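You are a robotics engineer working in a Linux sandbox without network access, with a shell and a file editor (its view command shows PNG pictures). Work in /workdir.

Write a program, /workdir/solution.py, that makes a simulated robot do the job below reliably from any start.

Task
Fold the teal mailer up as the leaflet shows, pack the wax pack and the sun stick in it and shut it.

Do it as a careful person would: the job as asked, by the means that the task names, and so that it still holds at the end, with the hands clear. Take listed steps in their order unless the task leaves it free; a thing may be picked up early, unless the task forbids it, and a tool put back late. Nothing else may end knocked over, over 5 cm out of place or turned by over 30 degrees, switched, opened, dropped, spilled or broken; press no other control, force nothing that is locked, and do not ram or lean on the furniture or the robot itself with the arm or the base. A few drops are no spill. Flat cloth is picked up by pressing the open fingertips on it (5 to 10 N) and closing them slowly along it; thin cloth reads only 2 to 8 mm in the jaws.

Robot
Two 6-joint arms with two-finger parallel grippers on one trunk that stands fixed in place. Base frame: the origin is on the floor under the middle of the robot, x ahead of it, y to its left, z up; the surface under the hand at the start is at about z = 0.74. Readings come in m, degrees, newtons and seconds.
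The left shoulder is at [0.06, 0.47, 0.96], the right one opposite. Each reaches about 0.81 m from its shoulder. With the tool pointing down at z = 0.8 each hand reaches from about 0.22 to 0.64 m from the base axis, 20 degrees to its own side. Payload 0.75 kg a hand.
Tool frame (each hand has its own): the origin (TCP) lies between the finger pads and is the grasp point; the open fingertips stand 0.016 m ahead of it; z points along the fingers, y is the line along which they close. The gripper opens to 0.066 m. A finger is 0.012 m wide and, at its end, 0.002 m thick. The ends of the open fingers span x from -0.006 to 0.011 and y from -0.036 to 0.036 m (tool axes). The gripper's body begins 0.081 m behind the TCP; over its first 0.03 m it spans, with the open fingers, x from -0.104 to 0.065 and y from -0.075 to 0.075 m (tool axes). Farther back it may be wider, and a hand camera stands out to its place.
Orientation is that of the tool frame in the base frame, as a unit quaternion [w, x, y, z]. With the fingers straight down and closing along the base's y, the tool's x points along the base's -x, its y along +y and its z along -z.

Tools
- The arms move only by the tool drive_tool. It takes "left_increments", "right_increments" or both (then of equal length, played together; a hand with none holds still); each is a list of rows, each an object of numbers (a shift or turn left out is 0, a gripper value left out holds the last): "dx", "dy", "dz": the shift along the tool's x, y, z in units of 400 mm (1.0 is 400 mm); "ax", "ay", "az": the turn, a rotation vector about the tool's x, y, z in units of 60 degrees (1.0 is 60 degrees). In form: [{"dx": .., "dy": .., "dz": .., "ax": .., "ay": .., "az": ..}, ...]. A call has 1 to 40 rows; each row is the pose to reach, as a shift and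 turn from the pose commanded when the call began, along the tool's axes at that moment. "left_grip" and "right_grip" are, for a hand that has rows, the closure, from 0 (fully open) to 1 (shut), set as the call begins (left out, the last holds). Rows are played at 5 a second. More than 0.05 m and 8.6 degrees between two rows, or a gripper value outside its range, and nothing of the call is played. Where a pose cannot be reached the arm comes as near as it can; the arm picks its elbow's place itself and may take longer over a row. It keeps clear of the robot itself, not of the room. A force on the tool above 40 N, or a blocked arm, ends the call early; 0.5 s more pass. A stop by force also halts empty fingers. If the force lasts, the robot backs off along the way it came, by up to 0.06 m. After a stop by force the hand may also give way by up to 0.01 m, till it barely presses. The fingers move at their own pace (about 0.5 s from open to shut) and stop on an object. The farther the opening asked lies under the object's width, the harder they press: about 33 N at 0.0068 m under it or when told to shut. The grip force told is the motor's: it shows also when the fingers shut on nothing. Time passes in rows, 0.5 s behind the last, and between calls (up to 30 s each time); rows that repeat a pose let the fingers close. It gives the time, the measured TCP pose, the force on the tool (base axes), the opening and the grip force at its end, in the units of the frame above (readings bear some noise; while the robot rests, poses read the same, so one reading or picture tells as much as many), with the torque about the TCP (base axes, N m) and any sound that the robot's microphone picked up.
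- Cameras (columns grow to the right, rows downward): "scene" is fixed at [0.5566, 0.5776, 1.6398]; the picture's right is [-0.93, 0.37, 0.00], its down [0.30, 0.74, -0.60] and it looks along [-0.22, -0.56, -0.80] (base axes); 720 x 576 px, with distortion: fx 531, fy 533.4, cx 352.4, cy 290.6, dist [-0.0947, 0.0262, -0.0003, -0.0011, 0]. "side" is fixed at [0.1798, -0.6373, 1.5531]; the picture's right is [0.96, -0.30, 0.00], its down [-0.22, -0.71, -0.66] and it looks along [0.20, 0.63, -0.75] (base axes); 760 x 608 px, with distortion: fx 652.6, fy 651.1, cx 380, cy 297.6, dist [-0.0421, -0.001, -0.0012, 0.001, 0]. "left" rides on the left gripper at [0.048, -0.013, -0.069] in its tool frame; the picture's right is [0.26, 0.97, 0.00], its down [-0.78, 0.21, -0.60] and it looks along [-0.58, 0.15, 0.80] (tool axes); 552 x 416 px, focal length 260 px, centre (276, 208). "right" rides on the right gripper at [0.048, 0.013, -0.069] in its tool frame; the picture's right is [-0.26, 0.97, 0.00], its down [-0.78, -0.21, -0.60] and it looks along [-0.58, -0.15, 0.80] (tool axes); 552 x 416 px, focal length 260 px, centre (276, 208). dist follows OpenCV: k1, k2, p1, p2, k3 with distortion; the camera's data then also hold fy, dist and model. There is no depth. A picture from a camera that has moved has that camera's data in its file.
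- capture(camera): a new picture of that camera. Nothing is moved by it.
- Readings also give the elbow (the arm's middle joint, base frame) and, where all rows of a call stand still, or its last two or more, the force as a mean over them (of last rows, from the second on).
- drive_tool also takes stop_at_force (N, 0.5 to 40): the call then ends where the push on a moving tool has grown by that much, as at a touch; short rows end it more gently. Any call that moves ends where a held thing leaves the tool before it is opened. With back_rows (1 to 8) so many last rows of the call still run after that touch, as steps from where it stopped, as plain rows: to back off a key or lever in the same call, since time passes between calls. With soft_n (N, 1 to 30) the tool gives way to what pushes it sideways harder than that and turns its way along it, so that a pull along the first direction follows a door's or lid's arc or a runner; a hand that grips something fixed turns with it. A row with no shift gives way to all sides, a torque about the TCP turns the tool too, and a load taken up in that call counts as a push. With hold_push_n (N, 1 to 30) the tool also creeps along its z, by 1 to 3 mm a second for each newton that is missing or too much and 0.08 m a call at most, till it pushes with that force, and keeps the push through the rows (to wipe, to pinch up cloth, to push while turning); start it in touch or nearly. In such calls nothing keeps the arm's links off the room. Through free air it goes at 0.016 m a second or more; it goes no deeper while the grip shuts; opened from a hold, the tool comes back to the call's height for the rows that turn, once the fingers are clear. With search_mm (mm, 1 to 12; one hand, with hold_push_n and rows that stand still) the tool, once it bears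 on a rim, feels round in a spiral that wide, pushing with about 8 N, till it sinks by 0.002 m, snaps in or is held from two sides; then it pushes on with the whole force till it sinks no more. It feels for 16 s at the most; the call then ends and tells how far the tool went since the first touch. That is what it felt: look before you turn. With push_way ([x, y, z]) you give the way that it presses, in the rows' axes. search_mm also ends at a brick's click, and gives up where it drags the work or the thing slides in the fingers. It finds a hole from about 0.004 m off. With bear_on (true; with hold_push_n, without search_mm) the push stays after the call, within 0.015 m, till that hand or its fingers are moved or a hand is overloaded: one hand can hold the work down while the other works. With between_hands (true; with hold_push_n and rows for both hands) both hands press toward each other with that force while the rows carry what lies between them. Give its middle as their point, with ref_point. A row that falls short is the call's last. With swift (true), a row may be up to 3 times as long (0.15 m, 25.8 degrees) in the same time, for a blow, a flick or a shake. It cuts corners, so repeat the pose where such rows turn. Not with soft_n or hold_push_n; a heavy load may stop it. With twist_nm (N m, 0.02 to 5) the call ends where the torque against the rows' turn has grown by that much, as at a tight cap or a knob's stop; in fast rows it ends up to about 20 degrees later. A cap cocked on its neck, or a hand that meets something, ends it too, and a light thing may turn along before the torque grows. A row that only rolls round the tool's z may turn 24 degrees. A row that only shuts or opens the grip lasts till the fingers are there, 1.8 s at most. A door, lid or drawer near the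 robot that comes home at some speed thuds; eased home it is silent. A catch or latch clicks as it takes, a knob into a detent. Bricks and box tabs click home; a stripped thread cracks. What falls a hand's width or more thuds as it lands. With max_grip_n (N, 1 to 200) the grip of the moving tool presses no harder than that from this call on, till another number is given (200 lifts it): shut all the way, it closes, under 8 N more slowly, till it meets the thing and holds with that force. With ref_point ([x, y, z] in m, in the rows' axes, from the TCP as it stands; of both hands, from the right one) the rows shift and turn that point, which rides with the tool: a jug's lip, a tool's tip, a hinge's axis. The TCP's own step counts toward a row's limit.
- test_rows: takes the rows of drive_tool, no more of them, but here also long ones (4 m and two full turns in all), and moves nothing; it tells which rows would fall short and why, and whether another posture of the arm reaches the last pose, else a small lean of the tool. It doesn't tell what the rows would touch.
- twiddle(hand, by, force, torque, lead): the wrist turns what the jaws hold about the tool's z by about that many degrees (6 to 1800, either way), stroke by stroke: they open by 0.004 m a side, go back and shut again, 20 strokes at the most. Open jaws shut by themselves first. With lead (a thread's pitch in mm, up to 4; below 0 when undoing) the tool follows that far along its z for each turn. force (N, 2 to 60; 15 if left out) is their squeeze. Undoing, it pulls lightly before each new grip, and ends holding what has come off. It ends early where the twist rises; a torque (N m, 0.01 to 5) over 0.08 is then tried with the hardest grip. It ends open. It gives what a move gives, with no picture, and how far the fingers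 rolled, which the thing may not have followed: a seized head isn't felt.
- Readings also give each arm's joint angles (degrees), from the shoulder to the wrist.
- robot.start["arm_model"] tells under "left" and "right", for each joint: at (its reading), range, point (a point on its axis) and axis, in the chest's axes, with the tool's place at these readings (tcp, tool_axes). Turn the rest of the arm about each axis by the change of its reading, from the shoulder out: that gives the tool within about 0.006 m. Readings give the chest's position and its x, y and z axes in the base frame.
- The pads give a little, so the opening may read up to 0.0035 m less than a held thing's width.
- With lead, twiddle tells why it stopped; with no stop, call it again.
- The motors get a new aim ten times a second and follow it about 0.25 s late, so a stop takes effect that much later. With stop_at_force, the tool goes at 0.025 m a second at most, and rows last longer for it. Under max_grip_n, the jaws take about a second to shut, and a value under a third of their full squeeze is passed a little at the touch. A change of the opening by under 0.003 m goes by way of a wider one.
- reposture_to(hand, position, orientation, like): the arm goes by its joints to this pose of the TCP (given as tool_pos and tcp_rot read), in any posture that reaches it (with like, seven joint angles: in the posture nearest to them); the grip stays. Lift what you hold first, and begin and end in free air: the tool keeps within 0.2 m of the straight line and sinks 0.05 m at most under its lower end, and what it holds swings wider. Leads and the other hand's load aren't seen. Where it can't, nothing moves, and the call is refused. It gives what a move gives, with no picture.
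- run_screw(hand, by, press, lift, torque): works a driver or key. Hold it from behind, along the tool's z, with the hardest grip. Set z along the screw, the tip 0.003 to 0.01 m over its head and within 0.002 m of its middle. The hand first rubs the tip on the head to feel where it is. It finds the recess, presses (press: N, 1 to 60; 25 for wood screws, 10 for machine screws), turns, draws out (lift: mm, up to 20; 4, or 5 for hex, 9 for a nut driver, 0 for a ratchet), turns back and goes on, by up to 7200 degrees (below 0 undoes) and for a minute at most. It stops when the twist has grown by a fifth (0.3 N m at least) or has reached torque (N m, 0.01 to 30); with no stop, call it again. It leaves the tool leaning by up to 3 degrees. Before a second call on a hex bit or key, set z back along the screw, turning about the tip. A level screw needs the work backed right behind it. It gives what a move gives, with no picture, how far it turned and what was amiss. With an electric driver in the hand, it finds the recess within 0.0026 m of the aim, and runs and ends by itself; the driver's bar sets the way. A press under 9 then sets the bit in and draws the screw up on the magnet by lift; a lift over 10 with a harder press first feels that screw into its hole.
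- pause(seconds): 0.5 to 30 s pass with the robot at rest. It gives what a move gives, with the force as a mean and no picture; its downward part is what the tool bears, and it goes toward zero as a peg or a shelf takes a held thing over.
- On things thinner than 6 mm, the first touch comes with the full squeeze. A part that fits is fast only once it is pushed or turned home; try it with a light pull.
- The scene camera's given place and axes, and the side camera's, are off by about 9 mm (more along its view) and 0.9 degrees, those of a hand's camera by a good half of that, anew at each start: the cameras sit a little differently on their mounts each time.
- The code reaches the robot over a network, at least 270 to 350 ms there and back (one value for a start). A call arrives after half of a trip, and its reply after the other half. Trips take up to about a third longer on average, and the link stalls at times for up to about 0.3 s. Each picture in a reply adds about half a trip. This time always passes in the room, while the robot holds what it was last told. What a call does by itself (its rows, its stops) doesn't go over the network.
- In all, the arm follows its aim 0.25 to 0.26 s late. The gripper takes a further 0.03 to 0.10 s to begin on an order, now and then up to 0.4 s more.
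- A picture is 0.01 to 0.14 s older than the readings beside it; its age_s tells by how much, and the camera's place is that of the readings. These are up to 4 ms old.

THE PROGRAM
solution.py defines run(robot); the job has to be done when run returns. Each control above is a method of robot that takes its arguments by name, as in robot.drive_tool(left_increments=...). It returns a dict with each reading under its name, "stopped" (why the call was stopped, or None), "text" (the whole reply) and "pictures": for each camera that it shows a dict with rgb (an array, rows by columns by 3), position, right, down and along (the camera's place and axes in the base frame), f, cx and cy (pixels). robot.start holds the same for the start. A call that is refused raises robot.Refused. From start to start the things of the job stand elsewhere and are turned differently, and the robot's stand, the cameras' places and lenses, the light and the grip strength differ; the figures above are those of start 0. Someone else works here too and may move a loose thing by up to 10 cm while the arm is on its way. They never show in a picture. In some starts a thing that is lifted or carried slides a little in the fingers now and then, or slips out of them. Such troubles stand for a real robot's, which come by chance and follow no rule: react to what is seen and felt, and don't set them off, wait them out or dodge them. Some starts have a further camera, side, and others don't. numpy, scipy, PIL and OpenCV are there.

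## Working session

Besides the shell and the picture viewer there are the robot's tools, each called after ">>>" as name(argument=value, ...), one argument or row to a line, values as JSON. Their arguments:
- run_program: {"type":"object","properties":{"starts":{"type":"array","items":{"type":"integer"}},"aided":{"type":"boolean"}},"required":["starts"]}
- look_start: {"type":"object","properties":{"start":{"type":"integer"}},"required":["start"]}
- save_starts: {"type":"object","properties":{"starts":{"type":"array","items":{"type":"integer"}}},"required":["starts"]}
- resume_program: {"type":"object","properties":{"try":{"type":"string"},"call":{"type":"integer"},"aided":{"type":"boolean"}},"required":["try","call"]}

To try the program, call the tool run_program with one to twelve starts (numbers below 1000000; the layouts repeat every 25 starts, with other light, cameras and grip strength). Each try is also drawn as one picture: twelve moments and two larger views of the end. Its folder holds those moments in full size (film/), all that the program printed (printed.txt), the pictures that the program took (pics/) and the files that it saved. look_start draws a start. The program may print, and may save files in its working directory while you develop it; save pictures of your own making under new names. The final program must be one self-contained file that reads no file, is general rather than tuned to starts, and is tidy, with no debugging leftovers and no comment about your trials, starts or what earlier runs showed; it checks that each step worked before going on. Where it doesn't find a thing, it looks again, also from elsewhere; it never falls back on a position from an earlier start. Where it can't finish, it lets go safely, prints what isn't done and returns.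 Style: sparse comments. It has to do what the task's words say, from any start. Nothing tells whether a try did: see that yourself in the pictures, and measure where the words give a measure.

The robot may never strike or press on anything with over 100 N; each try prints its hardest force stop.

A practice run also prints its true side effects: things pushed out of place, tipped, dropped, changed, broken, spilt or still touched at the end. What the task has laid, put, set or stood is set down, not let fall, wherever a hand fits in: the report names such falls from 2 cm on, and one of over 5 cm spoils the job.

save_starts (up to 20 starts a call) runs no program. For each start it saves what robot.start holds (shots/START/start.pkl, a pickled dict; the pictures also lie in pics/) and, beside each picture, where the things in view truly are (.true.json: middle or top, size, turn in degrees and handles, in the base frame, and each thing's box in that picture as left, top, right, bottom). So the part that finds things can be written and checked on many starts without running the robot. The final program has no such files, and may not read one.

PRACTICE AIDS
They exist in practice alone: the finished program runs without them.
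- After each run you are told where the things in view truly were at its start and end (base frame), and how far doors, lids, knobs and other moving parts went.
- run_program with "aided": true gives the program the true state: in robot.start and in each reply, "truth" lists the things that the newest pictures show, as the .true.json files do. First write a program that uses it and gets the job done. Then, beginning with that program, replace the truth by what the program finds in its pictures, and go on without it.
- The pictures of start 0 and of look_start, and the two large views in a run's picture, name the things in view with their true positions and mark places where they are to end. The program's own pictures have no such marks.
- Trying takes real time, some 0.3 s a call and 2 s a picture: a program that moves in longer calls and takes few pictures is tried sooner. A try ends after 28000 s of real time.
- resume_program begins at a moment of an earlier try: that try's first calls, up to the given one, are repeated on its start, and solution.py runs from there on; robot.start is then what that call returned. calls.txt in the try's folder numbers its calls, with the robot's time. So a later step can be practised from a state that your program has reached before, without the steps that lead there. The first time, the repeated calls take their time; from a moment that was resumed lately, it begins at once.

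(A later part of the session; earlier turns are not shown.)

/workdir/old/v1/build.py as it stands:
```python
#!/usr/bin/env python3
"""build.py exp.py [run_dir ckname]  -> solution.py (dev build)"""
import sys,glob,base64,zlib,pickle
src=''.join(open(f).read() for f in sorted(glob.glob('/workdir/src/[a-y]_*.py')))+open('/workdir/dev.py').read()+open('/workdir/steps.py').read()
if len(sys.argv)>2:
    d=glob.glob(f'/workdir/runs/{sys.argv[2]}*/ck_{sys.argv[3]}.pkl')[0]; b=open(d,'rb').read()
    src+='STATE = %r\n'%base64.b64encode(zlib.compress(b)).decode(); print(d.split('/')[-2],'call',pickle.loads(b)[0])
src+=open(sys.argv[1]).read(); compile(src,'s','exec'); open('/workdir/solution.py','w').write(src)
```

View /workdir/runs/076_start411/film.png

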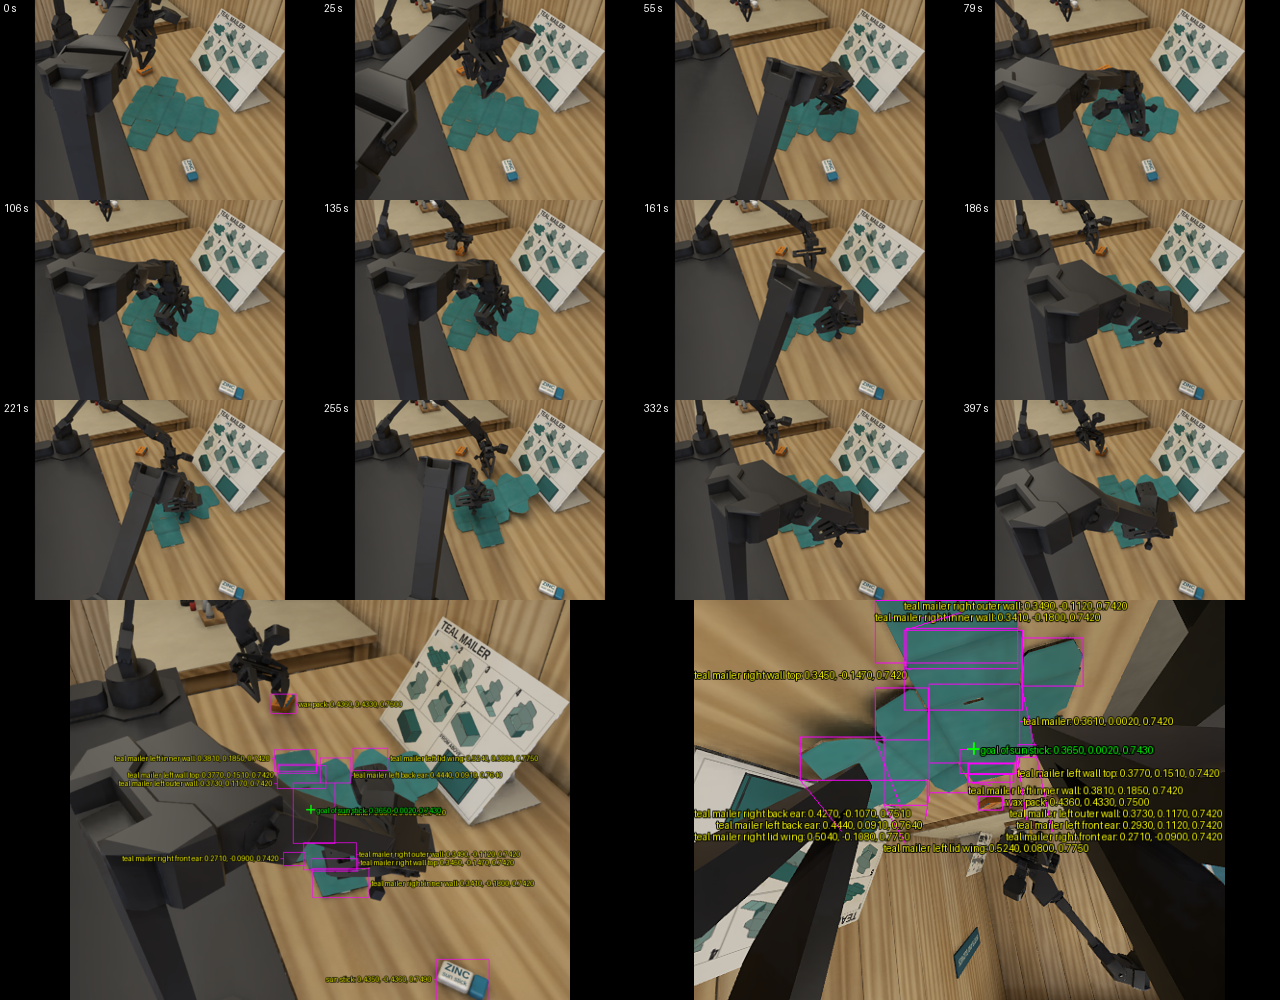

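```bash
cd /workdir; ls; wc -l src/*; cat build.py; ls runs | tail -5
```

```text
build.py
clear.py
dev.py
dry.py
ik.py
lg.py
lg.sh
load.py
log.pkl
mm.py
mm.sh
montage.py
old
pics
plot.py
runs
shots
smoke.py
solution.py
src
start0
tmp
vis.py
vis2.py
x1.py
x2.py
x3.py
x4.py
x5.py
x6.py
x7.py
x8.py
   98 src/a_math.py
   93 src/b_card.py
  172 src/c_sight.py
   98 src/d_things.py
  129 src/d_zmailer.py
  287 src/e_rig.py
  220 src/f_job.py
  233 src/g_walls.py
  189 src/h_sides.py
  150 src/i_items.py
  131 src/j_lid.py
   28 src/z_run.py
 1828 total
#!/usr/bin/env python3
"""build.py final | build.py 'python settings' [run_prefix index] -> solution.py"""
import sys,glob,base64,zlib,pickle
src=''.join(open(f).read() for f in sorted(glob.glob('/workdir/src/[a-z]_*.py')))
if sys.argv[1]!='final':
    src+=open('/workdir/dev.py').read()
    if len(sys.argv)>2:
        d=glob.glob(f'/workdir/runs/{sys.argv[2]}*/ck_{sys.argv[3]}.pkl')[0]; b=open(d,'rb').read()
        src+='STATE = %r\n'%base64.b64encode(zlib.compress(b)).decode(); print(d.split('/')[-2],'call',pickle.loads(b)['calls'])
    src+=(open(sys.argv[1]).read() if sys.argv[1].endswith('.py') else sys.argv[1])+'\n'
compile(src,'s','exec'); open('/workdir/solution.py','w').write(src)
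076_start406
076_start408
076_start411
077_start411
078_start411
```

```bash
cd /workdir; cat src/f_job.py src/g_walls.py
```

```text
BASE = on_table(0, 0, 0)
HAND_CORNERS = np.array([(-110, 22, -90), (-110, -22, -90), (68, 0, -68), (5, 77, -72), (5, -77, -72)]) * MM


def pointing(heading, tilt, roll=0.0):
    """Tool axes: fingers `tilt` degrees off straight down toward `heading`; at roll 0 the jaws are level."""
    return (turn(UP * np.radians(heading)) @ turn([0, -np.radians(tilt), 0])
            @ np.diag([-1.0, 1, -1]) @ turn(UP * np.radians(roll)))


def leaning(forward, inward):
    """Angles of a tool that points down, leans by so much and closes along x."""
    R = aim([np.tan(np.radians(forward)), -np.tan(np.radians(inward)), -1], [1, 0, 0])
    heading, tilt = np.degrees(np.arctan2(R[1, 2], R[0, 2])), np.degrees(np.arccos(-R[2, 2]))
    return heading, tilt, np.degrees(turn_of(pointing(heading, tilt).T @ R)[2])


class Hand:
    """One arm, addressed in millimetres of the mailer's frame and as if it were the left one."""

    def __init__(self, job, name):
        self.job, self.rig, self.arm = job, job.rig, job.rig.arms[name]
        self.name, self.side = name, SIDES[name]

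    @property
    def other(self):
        return self.job.hands[OTHER[self.name]]

    def own(self, panel):
        return f'{self.name} {panel}'

    def at(self, point, angles, finger=0.0, push=NO_PUSH, frame=None, inward=0.0, back=0.0):
        """Pose and push with the fingertip at `point`; `finger` is that tip's distance from the jaws' middle.

        `inward` and `back` lean the tool further, about the fingertip.
        """
        frame, mirror = self.job.frame if frame is None else frame, np.array([1, self.side, 1])
        R = turn(np.radians([self.side * inward, back, 0])) @ pointing(self.side * angles[0], angles[1], self.side * angles[2])
        tip = TIP + [0, self.side * finger * MM, 0]
        return frame @ pose(mirror * point * MM - R @ tip, R), frame[:3, :3] @ (mirror * push)

    def tip(self):
        return place(inv(self.job.frame) @ self.arm.now, TIP) / MM * [1, self.side, 1]

    def reaches(self, T):
        try:
            self.arm.solve(T, self.arm.aimed)
        except Trouble:
            return False
        return True

    def closure(self, width):
        return {} if width is None else {self.name + '_grip': float(np.clip(1 - width * MM / FULL_WIDTH, 0, 1))}

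    def go(self, *way, jaws=None, within=None, **options):
        self.rig.move(**{self.name: list(way)}, **self.closure(jaws), **options)
        if within:
            self.rig.settle(self.name, within=within)

    def grip(self, width, rows=3, **options):
        self.rig.drive({self.name: [self.arm.command] * rows}, **self.closure(width), **options)

    def bear(self, force):
        self.go((self.arm.goal, -force * UP))

    def lift(self, height):
        T = self.arm.goal
        self.go((shifted(T, 2 * MM * UP), NO_PUSH), (shifted(T, height * MM * UP), NO_PUSH), speed=60)

    def aside(self, angles=None, jaws=None):
        """To a place beside the mailer where the wrist is free to swing, and there to these angles."""
        frame = on_table(np.clip(self.job.frame[0, 3], 0.37, 0.42), self.job.frame[1, 3], 0)
        T, _ = self.at((-20, 240, 130), angles or (0, 0, 0), frame=frame)
        way = [(shifted(self.arm.goal, place(T, TIP) - place(self.arm.goal, TIP)), NO_PUSH)]
        if not self.reaches(way[0][0]):
            way = [(T, NO_PUSH)]
        elif angles:
            way.append((T, NO_PUSH))
        self.go(*way, speed=160, spin=50, swing=True)
        if jaws is not None and abs(jaws * MM - self.arm.width) > 2 * MM:
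            self.grip(jaws, rows=1)


class Job:
    def __init__(self, robot):
        self.rig = Rig(robot)
        self.hands = {name: Hand(self, name) for name in HANDS}
        self.left, self.right = self.hands.values()
        self.items = items()
        self.mailer = Mailer(on_table(0.38, 0, 0))
        self.leaflet = np.zeros((0, 2))
        self.pictures = []

    @property
    def frame(self):
        return self.mailer.frame

    @property
    def folds(self):
        return self.mailer.folds

    def together(self, way, **options):
        self.rig.move(*map(way, self.hands.values()), **options)

    def let_set(self, seconds):
        """A crease that is held for a while springs back less."""
        self.rig.robot.pause(seconds=seconds)

    def observe(self, worked=None):
        """Measures the mailer anew; `worked` names the panels just moved and the angles expected of them."""
        self.pictures = [self.rig.look(name) for name in (*self.rig.fixed, *HANDS)]
        self.mailer.fit(self.pictures, worked or {})

    def room(self, low, high):
        """How far ahead (mm) the leaflet begins between these distances to the left."""
        x, y = self.leaflet.T / MM
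        return x[(y > low) & (y < high)].min(initial=800)

    def is_cramped(self, T):
        """Whether a hand at this pose comes near the robot's stand or the leaflet."""
        for x, y, z in place(T, HAND_CORNERS) / MM:
            if (x < 195 and z < 850) or x > self.room(y - 40, y + 40) + 0.3 * (z - TABLE / MM) - 25:
                return True
        return False

    def withdraw(self):
        """Lets go of whatever the hands are at and takes them aside."""
        for hand in sorted(self.hands.values(), key=lambda hand: -hand.tip()[2]):
            try:
                if hand.tip()[1] < 225:
                    hand.bear(0)
                    hand.grip(max(hand.arm.width / MM + 4, 25), max_grip_n=200)
                    T = hand.arm.goal
                    back = shifted(T, -0.07 * T[:3, 2])
                    hand.go((back, NO_PUSH), (shifted(back, max(0.0, 0.09 - hand.tip()[2] * MM) * UP), NO_PUSH), speed=60)
                hand.aside()
            except Trouble as trouble:
                print(f'withdrawing: {trouble}')
        self.rig.carrying = False
        self.mailer.held.discard('front')

    def attempt(self, what, step, done, tries=5):
        for _ in range(tries):
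            if done():
                return True
            try:
                step()
            except Trouble as trouble:
                print(f'{what}: {trouble}')
                self.withdraw()
                self.observe(dict(self.folds))
                for item in self.items:
                    item.find(self.pictures)
        return done()


SURVEY = (((-40, 80, 190), (0, 5, 0)), ((-70, 60, 110), (0, 25, 30)), ((-20, 110, 90), (-90, 15, 0)),
          ((0, 170, 60), (-100, 40, 0)), ((-20, 150, 70), (-100, 45, -80)), ((20, 100, 80), (-125, 30, -70)),
          ((-60, 120, 70), (-80, 15, -100)))


def stand_back(hand):
    """The pose at which the arm hides the least of the table's middle from the fixed cameras."""
    middle = place(BASE, np.mgrid[280:620:20, -200:201:20, 0:1].reshape(3, -1).T * MM)
    eyes = [np.array(hand.rig.robot.start['pictures'][name]['position']) for name in hand.rig.fixed]
    spots = [hand.at((x, y, z), (0, 0, 0), frame=BASE) for z in (230, 330) for x in (270, 340, 410) for y in (430, 345, 260, 500)]

    def hidden(spot):
        q = hand.arm.solve(spot[0], hand.arm.aimed)
        return sum(hand.arm.hides(q, eye, middle) for eye in eyes)
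    return min((spot for spot in spots if hand.reaches(spot[0])), key=hidden, default=spots[0])


def note_view(rig, picture, coarse):
    """Adds a picture of the flat blank to the calibration."""
    blank = on_table(*rig.blanks[-1])
    if coarse:
        blank = find_blank([picture], rig.blanks[-1][2])[0]
    seen, weight, count = view_of_blank(picture, blank)
    if count >= 50:
        rig.views.append((picture, len(rig.blanks) - 1, seen, weight))


def survey(job):
    """Learns the errors of arms and cameras from views of the flat blank, and where the leaflet stands."""
    rig = job.rig
    rig.move(*map(stand_back, job.hands.values()), speed=200, spin=40, swing=True, left_grip=0.0, right_grip=0.0)
    pictures = [rig.look(name) for name in rig.fixed]
    blank, match = find_blank(pictures[:1])
    if match < 0.4:
        blank, match = find_blank(pictures + [rig.look(name) for name in HANDS])
    if match < 0.4:
        raise Trouble('the flat mailer is not to be seen')
    rig.views, rig.blanks = [], [np.r_[blank[:2, 3], yaw_of(blank)]]
    for picture in pictures:
        note_view(rig, picture, True)
    above = on_table(np.clip(blank[0, 3], 0.36, 0.39), np.clip(blank[1, 3], -0.05, 0.05), 0)
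    for hand in job.hands.values():
        for i, (point, angles) in enumerate(SURVEY):
            hand.go(hand.at(point, angles, frame=above), speed=200, spin=40, hold=1, swing=True)
            picture = rig.look(hand.name)
            mount = camera_on_hand(picture, hand.arm.mount, hand.arm.width)
            if mount is not None:
                hand.arm.mount_errors.append(mount)
            note_view(rig, picture, i == 0)
            misfits = rig.calibrate()
        hand.go(stand_back(hand), speed=200, spin=40, swing=True)
    blank = on_table(*rig.blanks[0])
    again = rig.look('scene')
    seen, _, count = view_of_blank(again, blank)
    moved = np.linalg.norm((again.pose @ inv(seen) - blank)[:2, 3]) > 6 * MM
    if count < 50 or moved or len(rig.views) < 10 or np.median(misfits) > 5:
        raise Trouble('the views of the flat mailer do not agree')
    job.mailer = Mailer(blank)
    job.leaflet = find_leaflet([rig.posed(view[0]) for view in rig.views])
    job.observe()
    for item in job.items:
        seek(job, item)


PRESSING = (-100, 40, 0)
BRACING = (-90, 40, 0)
EDGEWISE = (-90, 45, -90)
PRISING = (-90, 15, -90)
INSIDE = (0, 10, 180)
OPEN = FULL_WIDTH / MM
FINGER = OPEN / 2
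WORK_X = 410
WALLS = {1: 'back', -1: 'front'}
BLANK_MIDDLE = np.array([40.0, 0, 0]) * MM


def moment(angle, length):
    """About what it takes (N mm) to bend a crease of this length so far."""
    return length * 0.0095 * (10 + min(angle, 18 + 0.4 * angle))


def press_down(hand, x, y, force, angles, high):
    hand.go(hand.at((x, y, high), angles), hand.at((x, y, 9), angles), speed=120)
    hand.go(hand.at((x, y, 5), angles), hand.at((x, y, 5), angles, push=-force * UP), speed=30)


def press_spots(job):
    """Points well within the flaps that still lie flat; these slide with a finger, as the floor does not."""
    raised = [hinge for hinge in HINGES if job.folds[hinge] > 12]
    flat = [i for i, name in enumerate(PANELS) if i and not any(hangs_on(name, hinge) for hinge in raised)]
    P = np.mgrid[-96:260:12, -204:205:12, 0:1].reshape(3, -1).T * MM
    if 'back' in raised or 'front' in raised:
        P = P[(np.abs(P[:, 1]) > 140 * MM) & (np.abs(P[:, 0]) < 20 * MM)]
    ring = 15 * MM * np.array([(cos(a), sin(a), 0) for a in range(0, 360, 30)])
    return P[np.isin(panel_at(P[:, None] + ring), flat).all(1)]


def stroke(job, x):
    """Presses both hands on the card and takes it as far as they can toward lying square, `x` ahead of the robot."""
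    start, end, yaw = place(job.frame, BLANK_MIDDLE)[:2], BLANK_MIDDLE[:2] + [x * MM, 0], yaw_of(job.frame)
    way = [(*(start + t * (end - start)), yaw) for t in np.linspace(0, 1, 4)]
    way += [(*end, a) for a in np.linspace(yaw, 0, int(abs(yaw) / 10) + 2)[1:]]
    frames = [on_table(*v) @ nudge([*-BLANK_MIDDLE, 0, 0, 0]) for v in way]
    if len(spots := press_spots(job)) < 2:
        raise Trouble('no flap is left to press on')
    X, Y, _ = np.transpose([place(frame, spots) for frame in frames]) / MM
    ahead = (X > 300) & (X < min(540, job.room(-400, 400) - 70)) & (np.abs(Y) < 230)
    left, right = (ahead & (side * Y > -60) & (np.hypot(X - 60, side * Y - 470) < 610) for side in (1, -1))
    fits = left[:, None] & right & (Y[:, None] - Y > 150)
    reach = np.cumprod(fits, 2).sum(2)
    span = np.hypot(X[:, None, 0] - X[:, 0], Y[:, None, 0] - Y[:, 0])
    pair = np.unravel_index(np.argmax(np.minimum(reach, 14) - np.abs(span - 290) / 60), reach.shape)
    last = min(reach[pair], 14) - 1
    if last < 1:
        raise Trouble('the mailer lies out of reach')

    def spot(hand, step, z, push=0):
        i = pair[HANDS.index(hand.name)]
        P = np.c_[X[i], hand.side * Y[i], np.full(len(frames), z)]
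        along = P[step] - P[max(step - 1, 0)]
        return hand.at(P[step], PRESSING, push=push * (0.35 * along / (np.linalg.norm(along) + 1) - UP), frame=BASE)
    job.together(lambda hand: spot(hand, 0, 60), speed=150)
    job.together(lambda hand: [spot(hand, 0, 10), spot(hand, 0, 5), spot(hand, 0, 5, 10)], speed=60)
    job.together(lambda hand: [spot(hand, step + 1, 5, 10) for step in range(last)], speed=50, hold=1)
    job.together(lambda hand: [spot(hand, last, 7), spot(hand, last, 60)], speed=60)
    job.mailer.frame = frames[last]
    job.together(lambda hand: hand.at((370, 240, 130), PRESSING, frame=BASE), speed=160)
    job.observe()


def square_up(job, x, slack):
    def lies_well():
        dx, dy = job.frame[:2, 3] / MM - [x, 0]
        return abs(dx) < slack and abs(dy) < 25 and abs(yaw_of(job.frame)) < 7
    for _ in range(9):
        if lies_well():
            return
        for hand in job.hands.values():
            hand.aside(PRESSING, jaws=0)
        stroke(job, x)
    raise Trouble('the mailer does not follow the hands')


def prise_up(hand, x, hinge, length, top):
    """Pushes on the edge of a flat flap, leads it up round its hinge and lets it go."""
    def spot(r, z, inward=0, down=0):
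        return hand.at((x, hinge + r, z), PRISING, FINGER, (0, -inward, -down))

    def arc(t, r=length, push=0):
        return spot(r * cos(t), 1.3 + r * sin(t), push * cos(t), push * sin(t))
    hand.go(spot(length + 12, 30), spot(length + 7, 7), speed=120, spin=45, within=1.2)
    hand.go(spot(length + 5, 0.5), spot(length + 5, 0, 0, 6), spot(length, 0, 12, 6), speed=15, hold=1)
    hand.go(*[arc(t, push=12) for t in np.linspace(0, top, 6)], speed=25, hold=1)
    hand.go(arc(top - 2, length + 6), arc(25, length + 22), speed=40)


def beneath(hand, end, t, r, y, angles, below, extra=0):
    """The lower finger beneath the back (end 1) or front wall (end -1), `r` from its foot, raising it by `t` degrees."""
    force = moment(t, 160) / r + extra
    point = end * (49 + r * cos(t) + below * sin(t)), y, max(2.5, 1.3 + r * sin(t) - below * cos(t))
    return hand.at(point, angles, FINGER, (-end * force * sin(t), 0, force * cos(t)))


def flatten_ear(hand, end):
    """Presses down an ear that stands too steep to lead a finger under the wall."""
    def spot(y, z, push=0):
        return hand.at((end * 75, y, z), PRISING, FINGER, -push * UP)
    hand.go(spot(130, 80), spot(78, 70), spin=45, within=2)
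    hand.go(spot(82, 40), spot(98, 22), spot(112, 4), spot(112, 3, 5), speed=40, hold=10)
    hand.go(spot(108, 50), spot(150, 50))


def lift_wall(job, hand, end):
    """Bends up the wall's ear, slides a finger under it and lifts the wall off the table."""
    wall, holder = WALLS[end], hand.other
    ear = hand.own(f'{wall} ear')

    def under(t, y, extra=0):
        angles = -90 - end * np.interp(t, (10, 60), (0, 10)), np.interp(t, (10, 50), (58, 64)), -90
        return beneath(hand, end, t, 47, y, angles, 2 + 3 * sin(t), extra)
    if job.folds[ear] > 36:
        flatten_ear(hand, end)
    elif job.folds[ear] < 9:
        press_down(holder, end * 75, 40, 20, (-90 if end > 0 else -105, 40, 0), 40)
        for _ in range(3):
            prise_up(hand, end * 75, 80, 45, 40)
            job.observe({ear: 12})
            if job.folds[ear] > 6.5:
                break
        else:
            raise Trouble(f'the {ear} stayed flat')
        holder.lift(15)
    press_down(holder, -24 if end > 0 else -30, 15, 25, (-88, 27, 0), 20)
    angles = (-90, 58, -90)
    hand.go(hand.at((end * 90, 150, 20), angles, FINGER), hand.at((end * 90, 134, 3), angles, FINGER), spin=45, within=1.2)
    hand.go(hand.at((end * 90, 120, 2), angles, FINGER), under(0, 84), speed=30)
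    hand.go(*[under(t, np.interp(t, (5, 25), (84, 70))) for t in (10, 20, 30, 45, 67 + 4 * end)], speed=50)
    hand.go(under(40, 70, -0.5), under(18, 70, -0.5), under(18, 150), speed=80)
    job.observe({wall: 23})
    holder.lift(15)
    if job.folds[wall] < 13:
        raise Trouble(f'the {wall} wall stayed flat')


def crease_back(job, hand):
    def under(t, y=67, extra=0):
        angles = np.interp(t, (80, 150), (-85, -102)), np.interp(t, (0, 40), (58, 68)), np.interp(t, (10, 90), (-90, 0))
        return beneath(hand, 1, t, np.interp(t, (100, 145), (105, 80)), y, angles, 2, extra)
    low = max(job.folds['back'] - 14, 5)
    hand.go(under(low, 160), under(low), speed=80)
    hand.go(*map(under, np.linspace(low, 138, 9)[1:]), speed=50)
    hand.go(under(147, extra=6), speed=30)
    job.let_set(30)
    hand.go(*map(under, (140, 120, 100, 85, 70, 60)), under(60, 160))


def crease_front(job, hand):
    def arc(t, extra=0):
        along, normal = np.array([-cos(t), 0, sin(t)]), np.array([sin(t), 0, cos(t)])
        point = np.array([-49, -15, 1.3]) + (63 * along - [6, 0, 17] if t < 85 else 47 * along - 5 * normal)
        push = (moment(t, 160) / 50 + extra) * normal - 3 * along * (t < 65)
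        return hand.at(point, (0, np.interp(t, (20, 90), (18, 25)), 0), push=push)
    angles = (0, 18, 0)
    hand.aside(angles, jaws=0)
    hand.go(hand.at((-95, 110, 85), angles), hand.at((-114, -15, 65), angles), hand.at((-118, -15, 6), angles), within=1.2)
    hand.go(*map(arc, (20, 35, 48, 60, 75, 90, 105, 120, 135, 144)), speed=40)
    hand.go(arc(147, 5), speed=30)
    job.let_set(25)
    hand.go(*[arc(t, -2) for t in (135, 115, 95, 75, 66)], hand.at((-90, -15, 90), angles),
            hand.at((-80, 130, 110), angles), speed=80)


def raise_wall(job, end):
    """Stands the back (end 1) or front wall up by folding it right over, so that it springs back to upright."""
    wall = WALLS[end]
    hand = job.right if end > 0 and job.room(-330, -120) > job.room(120, 330) + 20 else job.left
    square_up(job, np.clip(job.room(-110, 110) - 293, 345, 360) if end > 0 else WORK_X, 12)
    hand.other.aside(PRESSING, jaws=0)
    hand.aside(EDGEWISE, jaws=OPEN)
    job.observe()
    if job.folds[wall] < 13:
        lift_wall(job, hand, end)
    hand.other.go(hand.other.at((-5, 143, 40), BRACING), jaws=60)
    press_down(hand.other, -5, 143, 25, BRACING, 20)
    (crease_back if end > 0 else crease_front)(job, hand)
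    hand.other.lift(40)
    for each in job.hands.values():
        each.aside()
    job.observe({wall: 85})


def fold_ear(job, hand, end):
    wall = job.folds[WALLS[end]]

    def spot(inside, y, e=0, force=0, r=17):
        t = np.interp(e, (90, 160), (wall, min(wall, 68)))
        along, normal = np.array([end * cos(t), 0, sin(t)]), np.array([-end * sin(t), 0, cos(t)])
        if end > 0:
            angles = np.interp(e, (0, 45, 90, 140), (-90, -80, -68, -61)), 51, np.interp(e, (30, 90, 130), (-45, -65, -80))
        else:
            angles = np.interp(e, (45, 90, 130, 162), (-82, -84, -92, -106)), 53, np.interp(e, (90, 130), (-28, -20))
        point = np.array([end * 49, y, 1.3]) + r * along + inside * normal
        return hand.at((*point[:2], max(point[2], 16)), angles, 0, force * (cos(e) * normal - [0, sin(e), 0]))

    def arc(e):
        s = np.interp(e, (60, 130), (33, 26))
        return spot(s * sin(e) - 1.3 * cos(e) - 5 * np.tanh(3 * cos(e)), 80 + s * cos(e) + 1.3 * sin(e), e, moment(e, 58) / s)
    hand.go(spot(10, 200, r=70), spot(-22, 150, r=25), spot(-22, 115), spin=45, within=2)
    hand.go(*map(arc, (0, 20, 45, 70, 95, 120, 140, 155, 170 if end > 0 else 163)), speed=40)
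    job.let_set(10)
    hand.go(*map(arc, (150, 120, 90)), spot(30, 150, 50, r=25), spot(20, 200, 50, r=90), speed=80)


def unfolded_ears(job, hand):
    return [end for end, wall in WALLS.items() if job.folds[hand.own(f'{wall} ear')] < 65]


def fold_ears(job, hand):
    square_up(job, WORK_X, 28)
    holder = hand.other
    hand.aside((-90, 51, -45), jaws=0)
    holder.aside(INSIDE, jaws=30)
    job.observe()
    holder.go(holder.at((-10, 120, 90), INSIDE))
    press_down(holder, -14, 34, 22, INSIDE, 80)
    for end in unfolded_ears(job, hand):
        fold_ear(job, hand, end)
        if end < 0:
            break
        job.observe({hand.own('back ear'): 92})
    holder.lift(80)
    holder.go(holder.at((-20, 200, 100), INSIDE))
    for each in job.hands.values():
        each.aside()
    job.observe({hand.own('back ear'): 92, hand.own('front ear'): 86})
```

```bash
cd /workdir; cat src/h_sides.py src/z_run.py; cat x7.py; cat dev.py; ls runs/077_start411 runs/078_start411
```

```text
CLAMPING = (-90, 42, 180)
ROLLING = (0, 22, 180)
UPRIGHTING = (-90, 55, 180)
LEANING_IN = (-90, 48, 90)
SIDE_PANELS = ('outer', 'top', 'inner')
BOX_PLACE = on_table(0.398, 0, 0)


def on_inner_wall(outer, top, inner, r):
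    """Point (y, z) on the outside of the inner wall, `r` from its hinge, and the way in which it folds."""
    def toward(angle):
        return np.array([cos(angle), sin(angle)])
    normal = toward(outer + top + inner + 90)
    hinge = np.array([83.2, 1.3]) + 63.2 * toward(outer) + 6.8 * toward(outer + top)
    return hinge + r * toward(outer + top + inner) - 1.3 * normal, normal


def is_astray(job):
    shift, angle = gap(job.frame, BOX_PLACE)
    return shift > 28 * MM or angle > 9


def clamp_front(job, hand):
    """Pinches the front wall, which stands it upright and holds the mailer, and draws a strayed mailer back."""
    x = -49 - 55 * cos(job.folds['front'])
    hand.go(hand.at((x - 10, 110, 110), CLAMPING))
    hand.go(hand.at((x, 40, 80), CLAMPING), hand.at((x, 26, 49), CLAMPING), speed=60, within=1.2)
    hand.grip(0)
    hand.bear(10)
    if hand.arm.width < 0.4 * MM:
        raise Trouble('the front wall is not between the fingers')
    job.mailer.frame = job.frame @ nudge([0.9 * (x + 49) * MM, 0, 0, 0, 0, 0])
    job.mailer.hold({'front': 90})
    if is_astray(job):
        hand.bear(0)
        job.mailer.frame = BOX_PLACE
        hand.go(hand.at((-49, 26, 49), CLAMPING), speed=50, spin=15)
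        hand.bear(10)
    job.observe()


def unclamp_front(job, hand):
    job.mailer.held.discard('front')
    hand.bear(0)
    hand.grip(30)
    hand.go(hand.at((-52, 45, 85), CLAMPING), hand.at((-60, 150, 110), CLAMPING))
    hand.aside()


def bring_back(job):
    if is_astray(job):
        hand = job.left if job.frame[1, 3] > 0 else job.right
        hand.aside(CLAMPING, jaws=33)
        job.observe()
        clamp_front(job, hand)
        unclamp_front(job, hand)
        job.observe()


def lid_gape(job):
    return 180 - job.folds['back'] - job.folds['lid']


def lid_x(job, z):
    """Where the standing lid is at this height."""
    return 49 + 63 * cos(job.folds['back']) - (z - 64) / np.tan(np.radians(lid_gape(job)))


def stand_back_wall(job, hand):
    """Takes the lid by its foot and sets the wall upright, the lid leaning back out of the side flaps' way."""
    def spot(x, y, z):
        return hand.at((x, y, z), UPRIGHTING, back=7)
    way = (150, 190), (95, 150), (58, 80)
    hand.aside(CLAMPING, jaws=60)
    hand.go(*[spot(lid_x(job, min(z + 20, 160)), y, z) for y, z in way], spin=45)
    hand.go(spot(51, 58, 80), speed=30, jaws=12, within=1.2)
    hand.grip(0, rows=18)
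    hand.grip(40)
    hand.go(*[spot(51 + (z - 80) * sin(7), y, z) for y, z in way[1::-1]])


def free_edge_height(job, hand):
    return on_inner_wall(*[job.folds[hand.own(panel)] for panel in SIDE_PANELS], 60)[0][1]


def lift_side(job, hand):
    """Bends up the inner wall, slides a finger under it and lifts the whole side flap."""
    x, angles = -28, (-88, 52, -90)

    def spot(y, z, push=(0, 0)):
        return hand.at((x, y, z), angles, FINGER, (0, *push))
    for top in (40, 46, 52):
        prise_up(hand, x, 150, 63.7, top)
        job.observe({hand.own('top'): 4, hand.own('inner'): 6})
        if free_edge_height(job, hand) > 5:
            break
    else:
        raise Trouble('the side flap stayed flat')
    hand.go(spot(230, 16), spot(226, 4), spin=45, within=1.2)
    hand.go(spot(219, 2.5), spot(198, 2.5), speed=50)
    stages = (3, 10, 12), (20, 12, 12), (40, 14, 14), (60, 16, 16), (85, 18, 18)
    hand.go(*[spot(*point, normal) for point, normal in (on_inner_wall(*folds, 44) for folds in stages)], speed=50)
    hand.go(spot(115, 105), spot(165, 95), spot(215, 90))


def roll_side(job, hand):
    """Rolls the lifted flap over the ears with the back of the inner finger."""
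    def spot(y, z, push=(0, 0)):
        return hand.at((-2, y, z), ROLLING, 18, (0, *push))

    def pressing(outer, top, inner, r, force=2):
        point, normal = on_inner_wall(outer, top, inner, r)
        return spot(*point, force * normal)
    folds = [job.folds[hand.own(panel)] for panel in SIDE_PANELS]
    y, z = max(on_inner_wall(*folds, r)[0][0] for r in (0, 62)), on_inner_wall(*folds, 15)[0][1]
    hand.go(hand.at((-22, y + 85, z + 30), ROLLING), spot(y + 35, z), jaws=36)
    hand.go(pressing(65, 15, 15, 18), pressing(90, 25, 15, 16), pressing(90, 52, 15, 14), pressing(90, 78, 15, 13),
            pressing(90, 95, 18, 13, force=4), speed=25)
    job.let_set(5)
    hand.go(pressing(90, 90, 35, 24), spot(55, 34, (0, -2)), speed=30)


def roll_again(job, hand):
    """For a flap that has sprung back curled: one finger sets it upright, the other then turns its inner wall down."""
    def outer_finger(y, z, lean=24, width=54):
        return hand.at((-8, y, z), (0, 14, 180), -width / 2, inward=-lean)
    outer = job.folds[hand.own('outer')]
    y = 93 + 63 * cos(outer)
    hand.go(outer_finger(190, 100, 10), outer_finger(y, 90), outer_finger(y, min(63 * sin(outer), 50) - 1), jaws=54, within=1.2)
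    hand.go(outer_finger(84, 50), speed=30, hold=2)
    hand.go(outer_finger(84, 48, 8, 38), jaws=38)
    hand.go(outer_finger(85, 34, 0, 32), jaws=32, speed=30)


def latch_side(job, hand):
    """Pinches the doubled wall at its foot and rocks it: up over the floor go the tabs, then down into their slots."""
    angles, clicks = (0, 17, 180), job.rig.clicks

    def rocked(angle, z, push=0):
        return hand.at((6, 80, z), angles, push=-push * UP, inward=angle)
    hand.go(hand.at((6, 51, 10), angles, 18), speed=25, jaws=36)
    hand.go(hand.at((6, 59, 12), angles, 14), speed=15, jaws=28, max_grip_n=13)
    hand.go(rocked(-5, 17), speed=8, jaws=0, hold=3)
    for angle in (9, 11, 11):
        hand.go(rocked(3, 12, 6), rocked(angle, 11, 10), speed=15, hold=2)
        if job.rig.clicks > clicks:
            break
        hand.go(rocked(-5, 15), speed=15)
    hand.go(rocked(0, 12), jaws=40, max_grip_n=200, hold=1)
    hand.go(rocked(0, 40), hand.at((6, 80, 100), ROLLING), hand.at((-30, 190, 120), ROLLING), speed=80)


def press_on_side(hand, y):
    hand.go(hand.at((-15, 130, 100), LEANING_IN), hand.at((-15, y, 76), LEANING_IN), within=1.2)
    hand.go(hand.at((-15, y, 67), LEANING_IN), hand.at((-15, y, 67), LEANING_IN, push=-12 * UP), speed=30, hold=2)


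def side_is_up(job, hand):
    return hand.own('inner') in job.mailer.held


def fold_side(job, hand):
    outer, top, inner = map(hand.own, SIDE_PANELS)
    hand.aside(EDGEWISE, jaws=OPEN)
    hand.other.aside(CLAMPING, jaws=33)
    job.observe()
    clamp_front(job, hand.other)
    if job.folds['back'] < 85 or lid_x(job, 125) < 48:
        stand_back_wall(job, hand)
        hand.aside(EDGEWISE, jaws=OPEN)
        job.observe({'back': 88, 'lid': -3})
    if job.folds[outer] < 25:
        lift_side(job, hand)
        job.observe({outer: 44, top: 9, inner: 9})
    if job.folds[outer] < 25:
        raise Trouble('the side flap stayed down')
    hand.aside(ROLLING)
    (roll_again if job.folds[top] + job.folds[inner] > 60 else roll_side)(job, hand)
    latch_side(job, hand)
    hand.aside(LEANING_IN, jaws=0)
    job.observe({outer: 90, top: 84, inner: 96})
    if job.folds[outer] > 78:
        press_on_side(hand, 73)
        hand.lift(40)
        job.mailer.hold({outer: 90, top: 88, inner: 92, hand.own('front ear'): 90, hand.own('back ear'): 90})
    hand.aside()
    unclamp_front(job, hand.other)


def stages(job):
    """What is to be done, in the leaflet's order: name, step, and the test that it is done."""
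    yield 'finding the mailer', partial(survey, job), lambda: all(item.frame is not None for item in job.items)
    for item in job.items:
        yield f'making room for the {item.name}', partial(park, job, item), partial(is_parked, item)
    yield 'raising the back wall', partial(raise_wall, job, 1), lambda: job.folds['back'] > 55
    yield 'raising the front wall', partial(raise_wall, job, -1), lambda: job.folds['front'] > 55
    for hand in (job.left, job.right):
        yield f'folding the {hand.name} ears', partial(fold_ears, job, hand), lambda hand=hand: not unfolded_ears(job, hand)
    for hand in (job.right, job.left):
        yield f'folding the {hand.name} side', partial(fold_side, job, hand), partial(side_is_up, job, hand)
    for item in job.items:
        yield f'packing the {item.name}', partial(pack, job, item), partial(is_packed, job, item)
    yield 'folding the wings and the tuck', partial(fold_flaps, job), partial(flaps_are_in, job)
    yield 'shutting the lid', partial(shut_lid, job), lambda: lid_gape(job) < 7


def work(job):
    plan = list(stages(job))
    for index, stage in enumerate(plan):
        if not job.attempt(*stage):
            print('Not done:', '; '.join(name for name, *_ in plan[index:]))
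            return
    print('The mailer is folded, packed and shut.')


def run(robot):
    work(Job(robot))
WATCH=['crease_back']; CAMS=['side']; SPLIT=3; STOP=4
_attempt.__defaults__=(2,)
# ---- development only ----
import pickle, base64, zlib, sys, time
np.set_printoptions(precision=1, suppress=True, linewidth=170)
NAMES = {'front wall': ('F', 'front'), 'back wall': ('B', 'back'), 'lid': ('Lid', 'lid'), 'tuck flap': ('Tk', 'tuck')}
for _h in HANDS:
    for _n, _k, _p in (('front ear', 'fe', 'front ear'), ('back ear', 'be', 'back ear'), ('outer wall', 'o', 'outer'), ('wall top', 't', 'top'), ('inner wall', 'i', 'inner'), ('lid wing', 'w', 'wing')):
        NAMES[_h + ' ' + _n] = (_h[0] + _k, _h + ' ' + _p)
SHORT = {p: k for k, p in NAMES.values()}
USE_TRUTH = False; WATCH = []; STOP = None; LOG = []; LAST = {}; OUT = open('full.txt', 'w')
_print = print
def note(*a): _print(*a, file=OUT, flush=True)
def say(*a): _print(*a); note(*a)
def where(depth=2):
    f = sys._getframe(depth)
    while f.f_code.co_name in ('call', 'drive', 'move', 'go', '_go', 'spy_go', 'grip', 'settle', 'bear', 'lift', 'together', 'spy_observe'): f = f.f_back
    return f'{f.f_code.co_name}:{f.f_lineno}'
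class Spy:
    def __init__(s, robot, calls=0):
        s.robot = robot; s.start = robot.start; s.Refused = robot.Refused; s.calls = calls; s.truth = {}; s.shots = 0; s.clock = 0
    def __getattr__(s, name):
        def call(**kw):
            r = getattr(s.robot, name)(**kw); s.calls += 1; s.clock = r.get('clock', s.clock)
            if name == 'capture':
                s.shots += 1
                for t in r.get('truth') or []: s.truth[t['name']] = t
            else:
                s.truth = {}
                if r['stopped']: (note if 'left the tool' in r['stopped'] else say)(f'   [{s.calls}] STOP', where(), r['stopped'][:150])
                for h in HANDS:
                    if kw.get(h + '_grip', 0) > 0.99 and where().split(':')[0] in ('fold_wing', 'latch_side', 'stand_back_wall', 'fold_tuck', 'grip_lid'): note(f"   w{r[h + '_grip_width'] * 1000:.1f}")
                if r.get('heard'): note(f'   [{s.calls}] HEARD', where(), r['heard'])
            return r
        return call
def true_mailer(T):
    m = T.get('teal mailer')
    return (on_table(m['centre'][0], m['centre'][1], m['yaw'] + 90) if m else None), {NAMES[n[12:]][1]: t['now'] for n, t in T.items() if 'now' in t}
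def xyz(F): return f'{F[0, 3] * 1000:.0f} {F[1, 3] * 1000:.0f} {yaw_of(F):.0f}'
def light(p): return {k: v for k, v in p.__dict__.items() if k != 'rgb'}
_observe = Job.observe
def spy_observe(job, worked=None):
    before = (job.frame.copy(), dict(job.folds)); t0 = time.time(); _observe(job, worked); spy = job.rig.robot
    F, K = true_mailer(spy.truth); tag = where()
    LOG.append(dict(kind='observe', tag=tag, call=spy.calls, shot=spy.shots, before=before, worked=worked, pictures=[light(p) for p in job.pictures], truth=dict(spy.truth), after=(job.frame.copy(), dict(job.folds))))
    pickle.dump(LOG, open('obs.pkl', 'wb'))
    err = ''
    if F is not None:
        e = inv(F) @ job.frame; err = f' || err {e[0, 3] * 1000:.1f} {e[1, 3] * 1000:.1f} {yaw_of(e):.1f} ' + ' '.join(f'{SHORT[k]}{job.folds[k] - v:+.0f}' for k, v in K.items() if abs(job.folds[k] - v) > 5)
    if USE_TRUTH:
        job.folds.update(K); err = err if USE_TRUTH > 1 else ''
        if F is not None: job.mailer.frame = F
    K = {**job.folds, **K}; shown = {k: v for k, v in K.items() if abs(v - LAST.get(k, 0)) > 3}; LAST.update(shown)
    note(f'[{spy.calls}] {tag}', ' '.join(f'{SHORT[k]}={v:.0f}' for k, v in shown.items()), '|', xyz(job.frame if F is None else F), err)
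Job.observe = spy_observe
_find = Item.find
def spy_find(item, pictures):
    ok = _find(item, pictures); spy = JOB[0].rig.robot; t = spy.truth.get(item.name)
    LOG.append(dict(kind='item', name=item.name, call=spy.calls, shot=spy.shots, pictures=[light(p) for p in pictures], truth=dict(spy.truth), frame=JOB[0].frame.copy()))
    err = ''
    if t and ok:
        T = on_table(*t['centre'][:2], t['yaw']); e = inv(T) @ item.frame; err = f"|| err {e[0, 3] * 1000:.1f} {e[1, 3] * 1000:.1f} {wrap(2 * yaw_of(e)) / 2:.1f} z={t['centre'][2]} tilt={t['tilt']} box: {xyz(inv(JOB[0].frame) @ T)}"
    note(f'   [{spy.calls}] {item.name} ', xyz(item.frame) if ok else 'NOT FOUND', err)
    return ok
Item.find = spy_find
_go = Hand.go
SPLIT = 99; CAMS = None
def spy_go(hand, *way, **options):
    tag = where()
    if tag.split(':')[0] not in WATCH: return _go(hand, *way, **options)
    for i in range(0, len(way), SPLIT):
        _go(hand, *way[i:i + SPLIT], **(options if i + SPLIT >= len(way) else {k: v for k, v in options.items() if k not in ('hold', 'within')}))
        job = hand.job; s = [1, hand.side, 1]; spy = job.rig.robot
        line = f'     [{spy.calls}] {tag} {hand.name[0]} tip {hand.tip()}{fingers(hand)} miss {job.rig.miss(hand.name) @ job.frame[:3, :3] * s / MM} f {np.round(hand.arm.force @ job.frame[:3, :3] * s)} w {hand.arm.width / MM:.1f}'
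        for c in CAMS if CAMS is not None else (hand.name, 'scene'): job.rig.look(c)
        F, K = true_mailer(spy.truth); shown = {k: v for k, v in K.items() if abs(v - LAST.get(k, 0)) > 3}; LAST.update(shown)
        note(line, ' '.join(f'{SHORT[k]}={v:.0f}' for k, v in shown.items()), '|', '' if F is None else xyz(F) + '/' + str(spy.truth['teal mailer']['tilt']))
Hand.go = spy_go
JOB = []; FINGERS = False
def fingers(hand):
    if not FINGERS: return ''
    P = place(inv(hand.job.frame) @ hand.arm.now, TIP + np.outer([1, -1], [0, hand.arm.width / 2, 0])) / MM * [1, hand.side, 1]
    return f' low {P[P[:, 2].argmin()]}'
def checkpoint(job, index):
    rig = job.rig
    st = dict(calls=rig.robot.calls, index=index, rig={k: v for k, v in rig.__dict__.items() if k not in ('robot', 'arms', 'views')}, arms={h: a.__dict__ for h, a in rig.arms.items()},
              mailer=job.mailer.__dict__, items=[i.frame for i in job.items], job={k: v for k, v in job.__dict__.items() if k not in ('rig', 'hands', 'left', 'right', 'items', 'mailer', 'pictures')})
    pickle.dump(st, open(f'ck_{index}.pkl', 'wb'))
def restore(robot):
    st = pickle.loads(zlib.decompress(base64.b64decode(STATE)))
    rig = Rig.__new__(Rig); rig.__dict__.update(st['rig']); rig.robot = Spy(robot, st['calls']); rig.arms = {}; rig.views = []
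    for h, d in st['arms'].items(): rig.arms[h] = Arm.__new__(Arm); rig.arms[h].__dict__.update(d)
    real = globals()['Rig']; globals()['Rig'] = lambda robot: rig; job = Job(robot); globals()['Rig'] = real
    job.mailer.__dict__.update(st['mailer']); job.mailer.held = set(job.mailer.held); job.__dict__.update(st['job'])
    for i, f in zip(job.items, st['items']): i.frame = f
    return job, st['index']
class Done(Exception): pass
_attempt = Job.attempt
COUNT = [0, 0]
def spy_attempt(job, what, *a, **k):
    index = COUNT[0]; COUNT[0] += 1
    if index < COUNT[1]: return True
    checkpoint(job, index); note(f'== {index} {what} (call {job.rig.robot.calls}, {job.rig.robot.clock:.0f} s)')
    if STOP is not None and index >= STOP: raise Done
    return _attempt(job, what, *a, **k)
Job.attempt = spy_attempt
def print(*a): say(f'[{JOB[0].rig.robot.calls}]', *a)
def run(robot):
    job, COUNT[1] = restore(robot) if 'STATE' in globals() else (Job(Spy(robot)), 0)
    JOB.append(job)
    try: work(job)
    except Done: pass
    say('calls', job.rig.robot.calls, 'clock', job.rig.robot.clock, ' '.join(f'{SHORT[k]}={v:.0f}' for k, v in {**job.folds, **LAST}.items()))
def ck_before(*names):
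    for name in names:
        def wrapped(job, *a, f=globals()[name], name=name, **k):
            tag = name + ''.join(x.name[0] for x in a if hasattr(x, 'name')) + ''.join(str(x) for x in a if isinstance(x, int))
            checkpoint(job, tag); note(f'   ck {tag} {job.rig.robot.calls}'); return f(job, *a, **k)
        globals()[name] = wrapped
def resume(robot):
    job, _ = restore(robot); JOB.append(job); return job
def once(): _attempt.__defaults__ = (1,)
runs/077_start411:
calls.txt
film
film.png
full.txt
obs.pkl
pics
printed.txt
solution.py

runs/078_start411:
calls.txt
film
film.png
full.txt
obs.pkl
pics
printed.txt
solution.py
```

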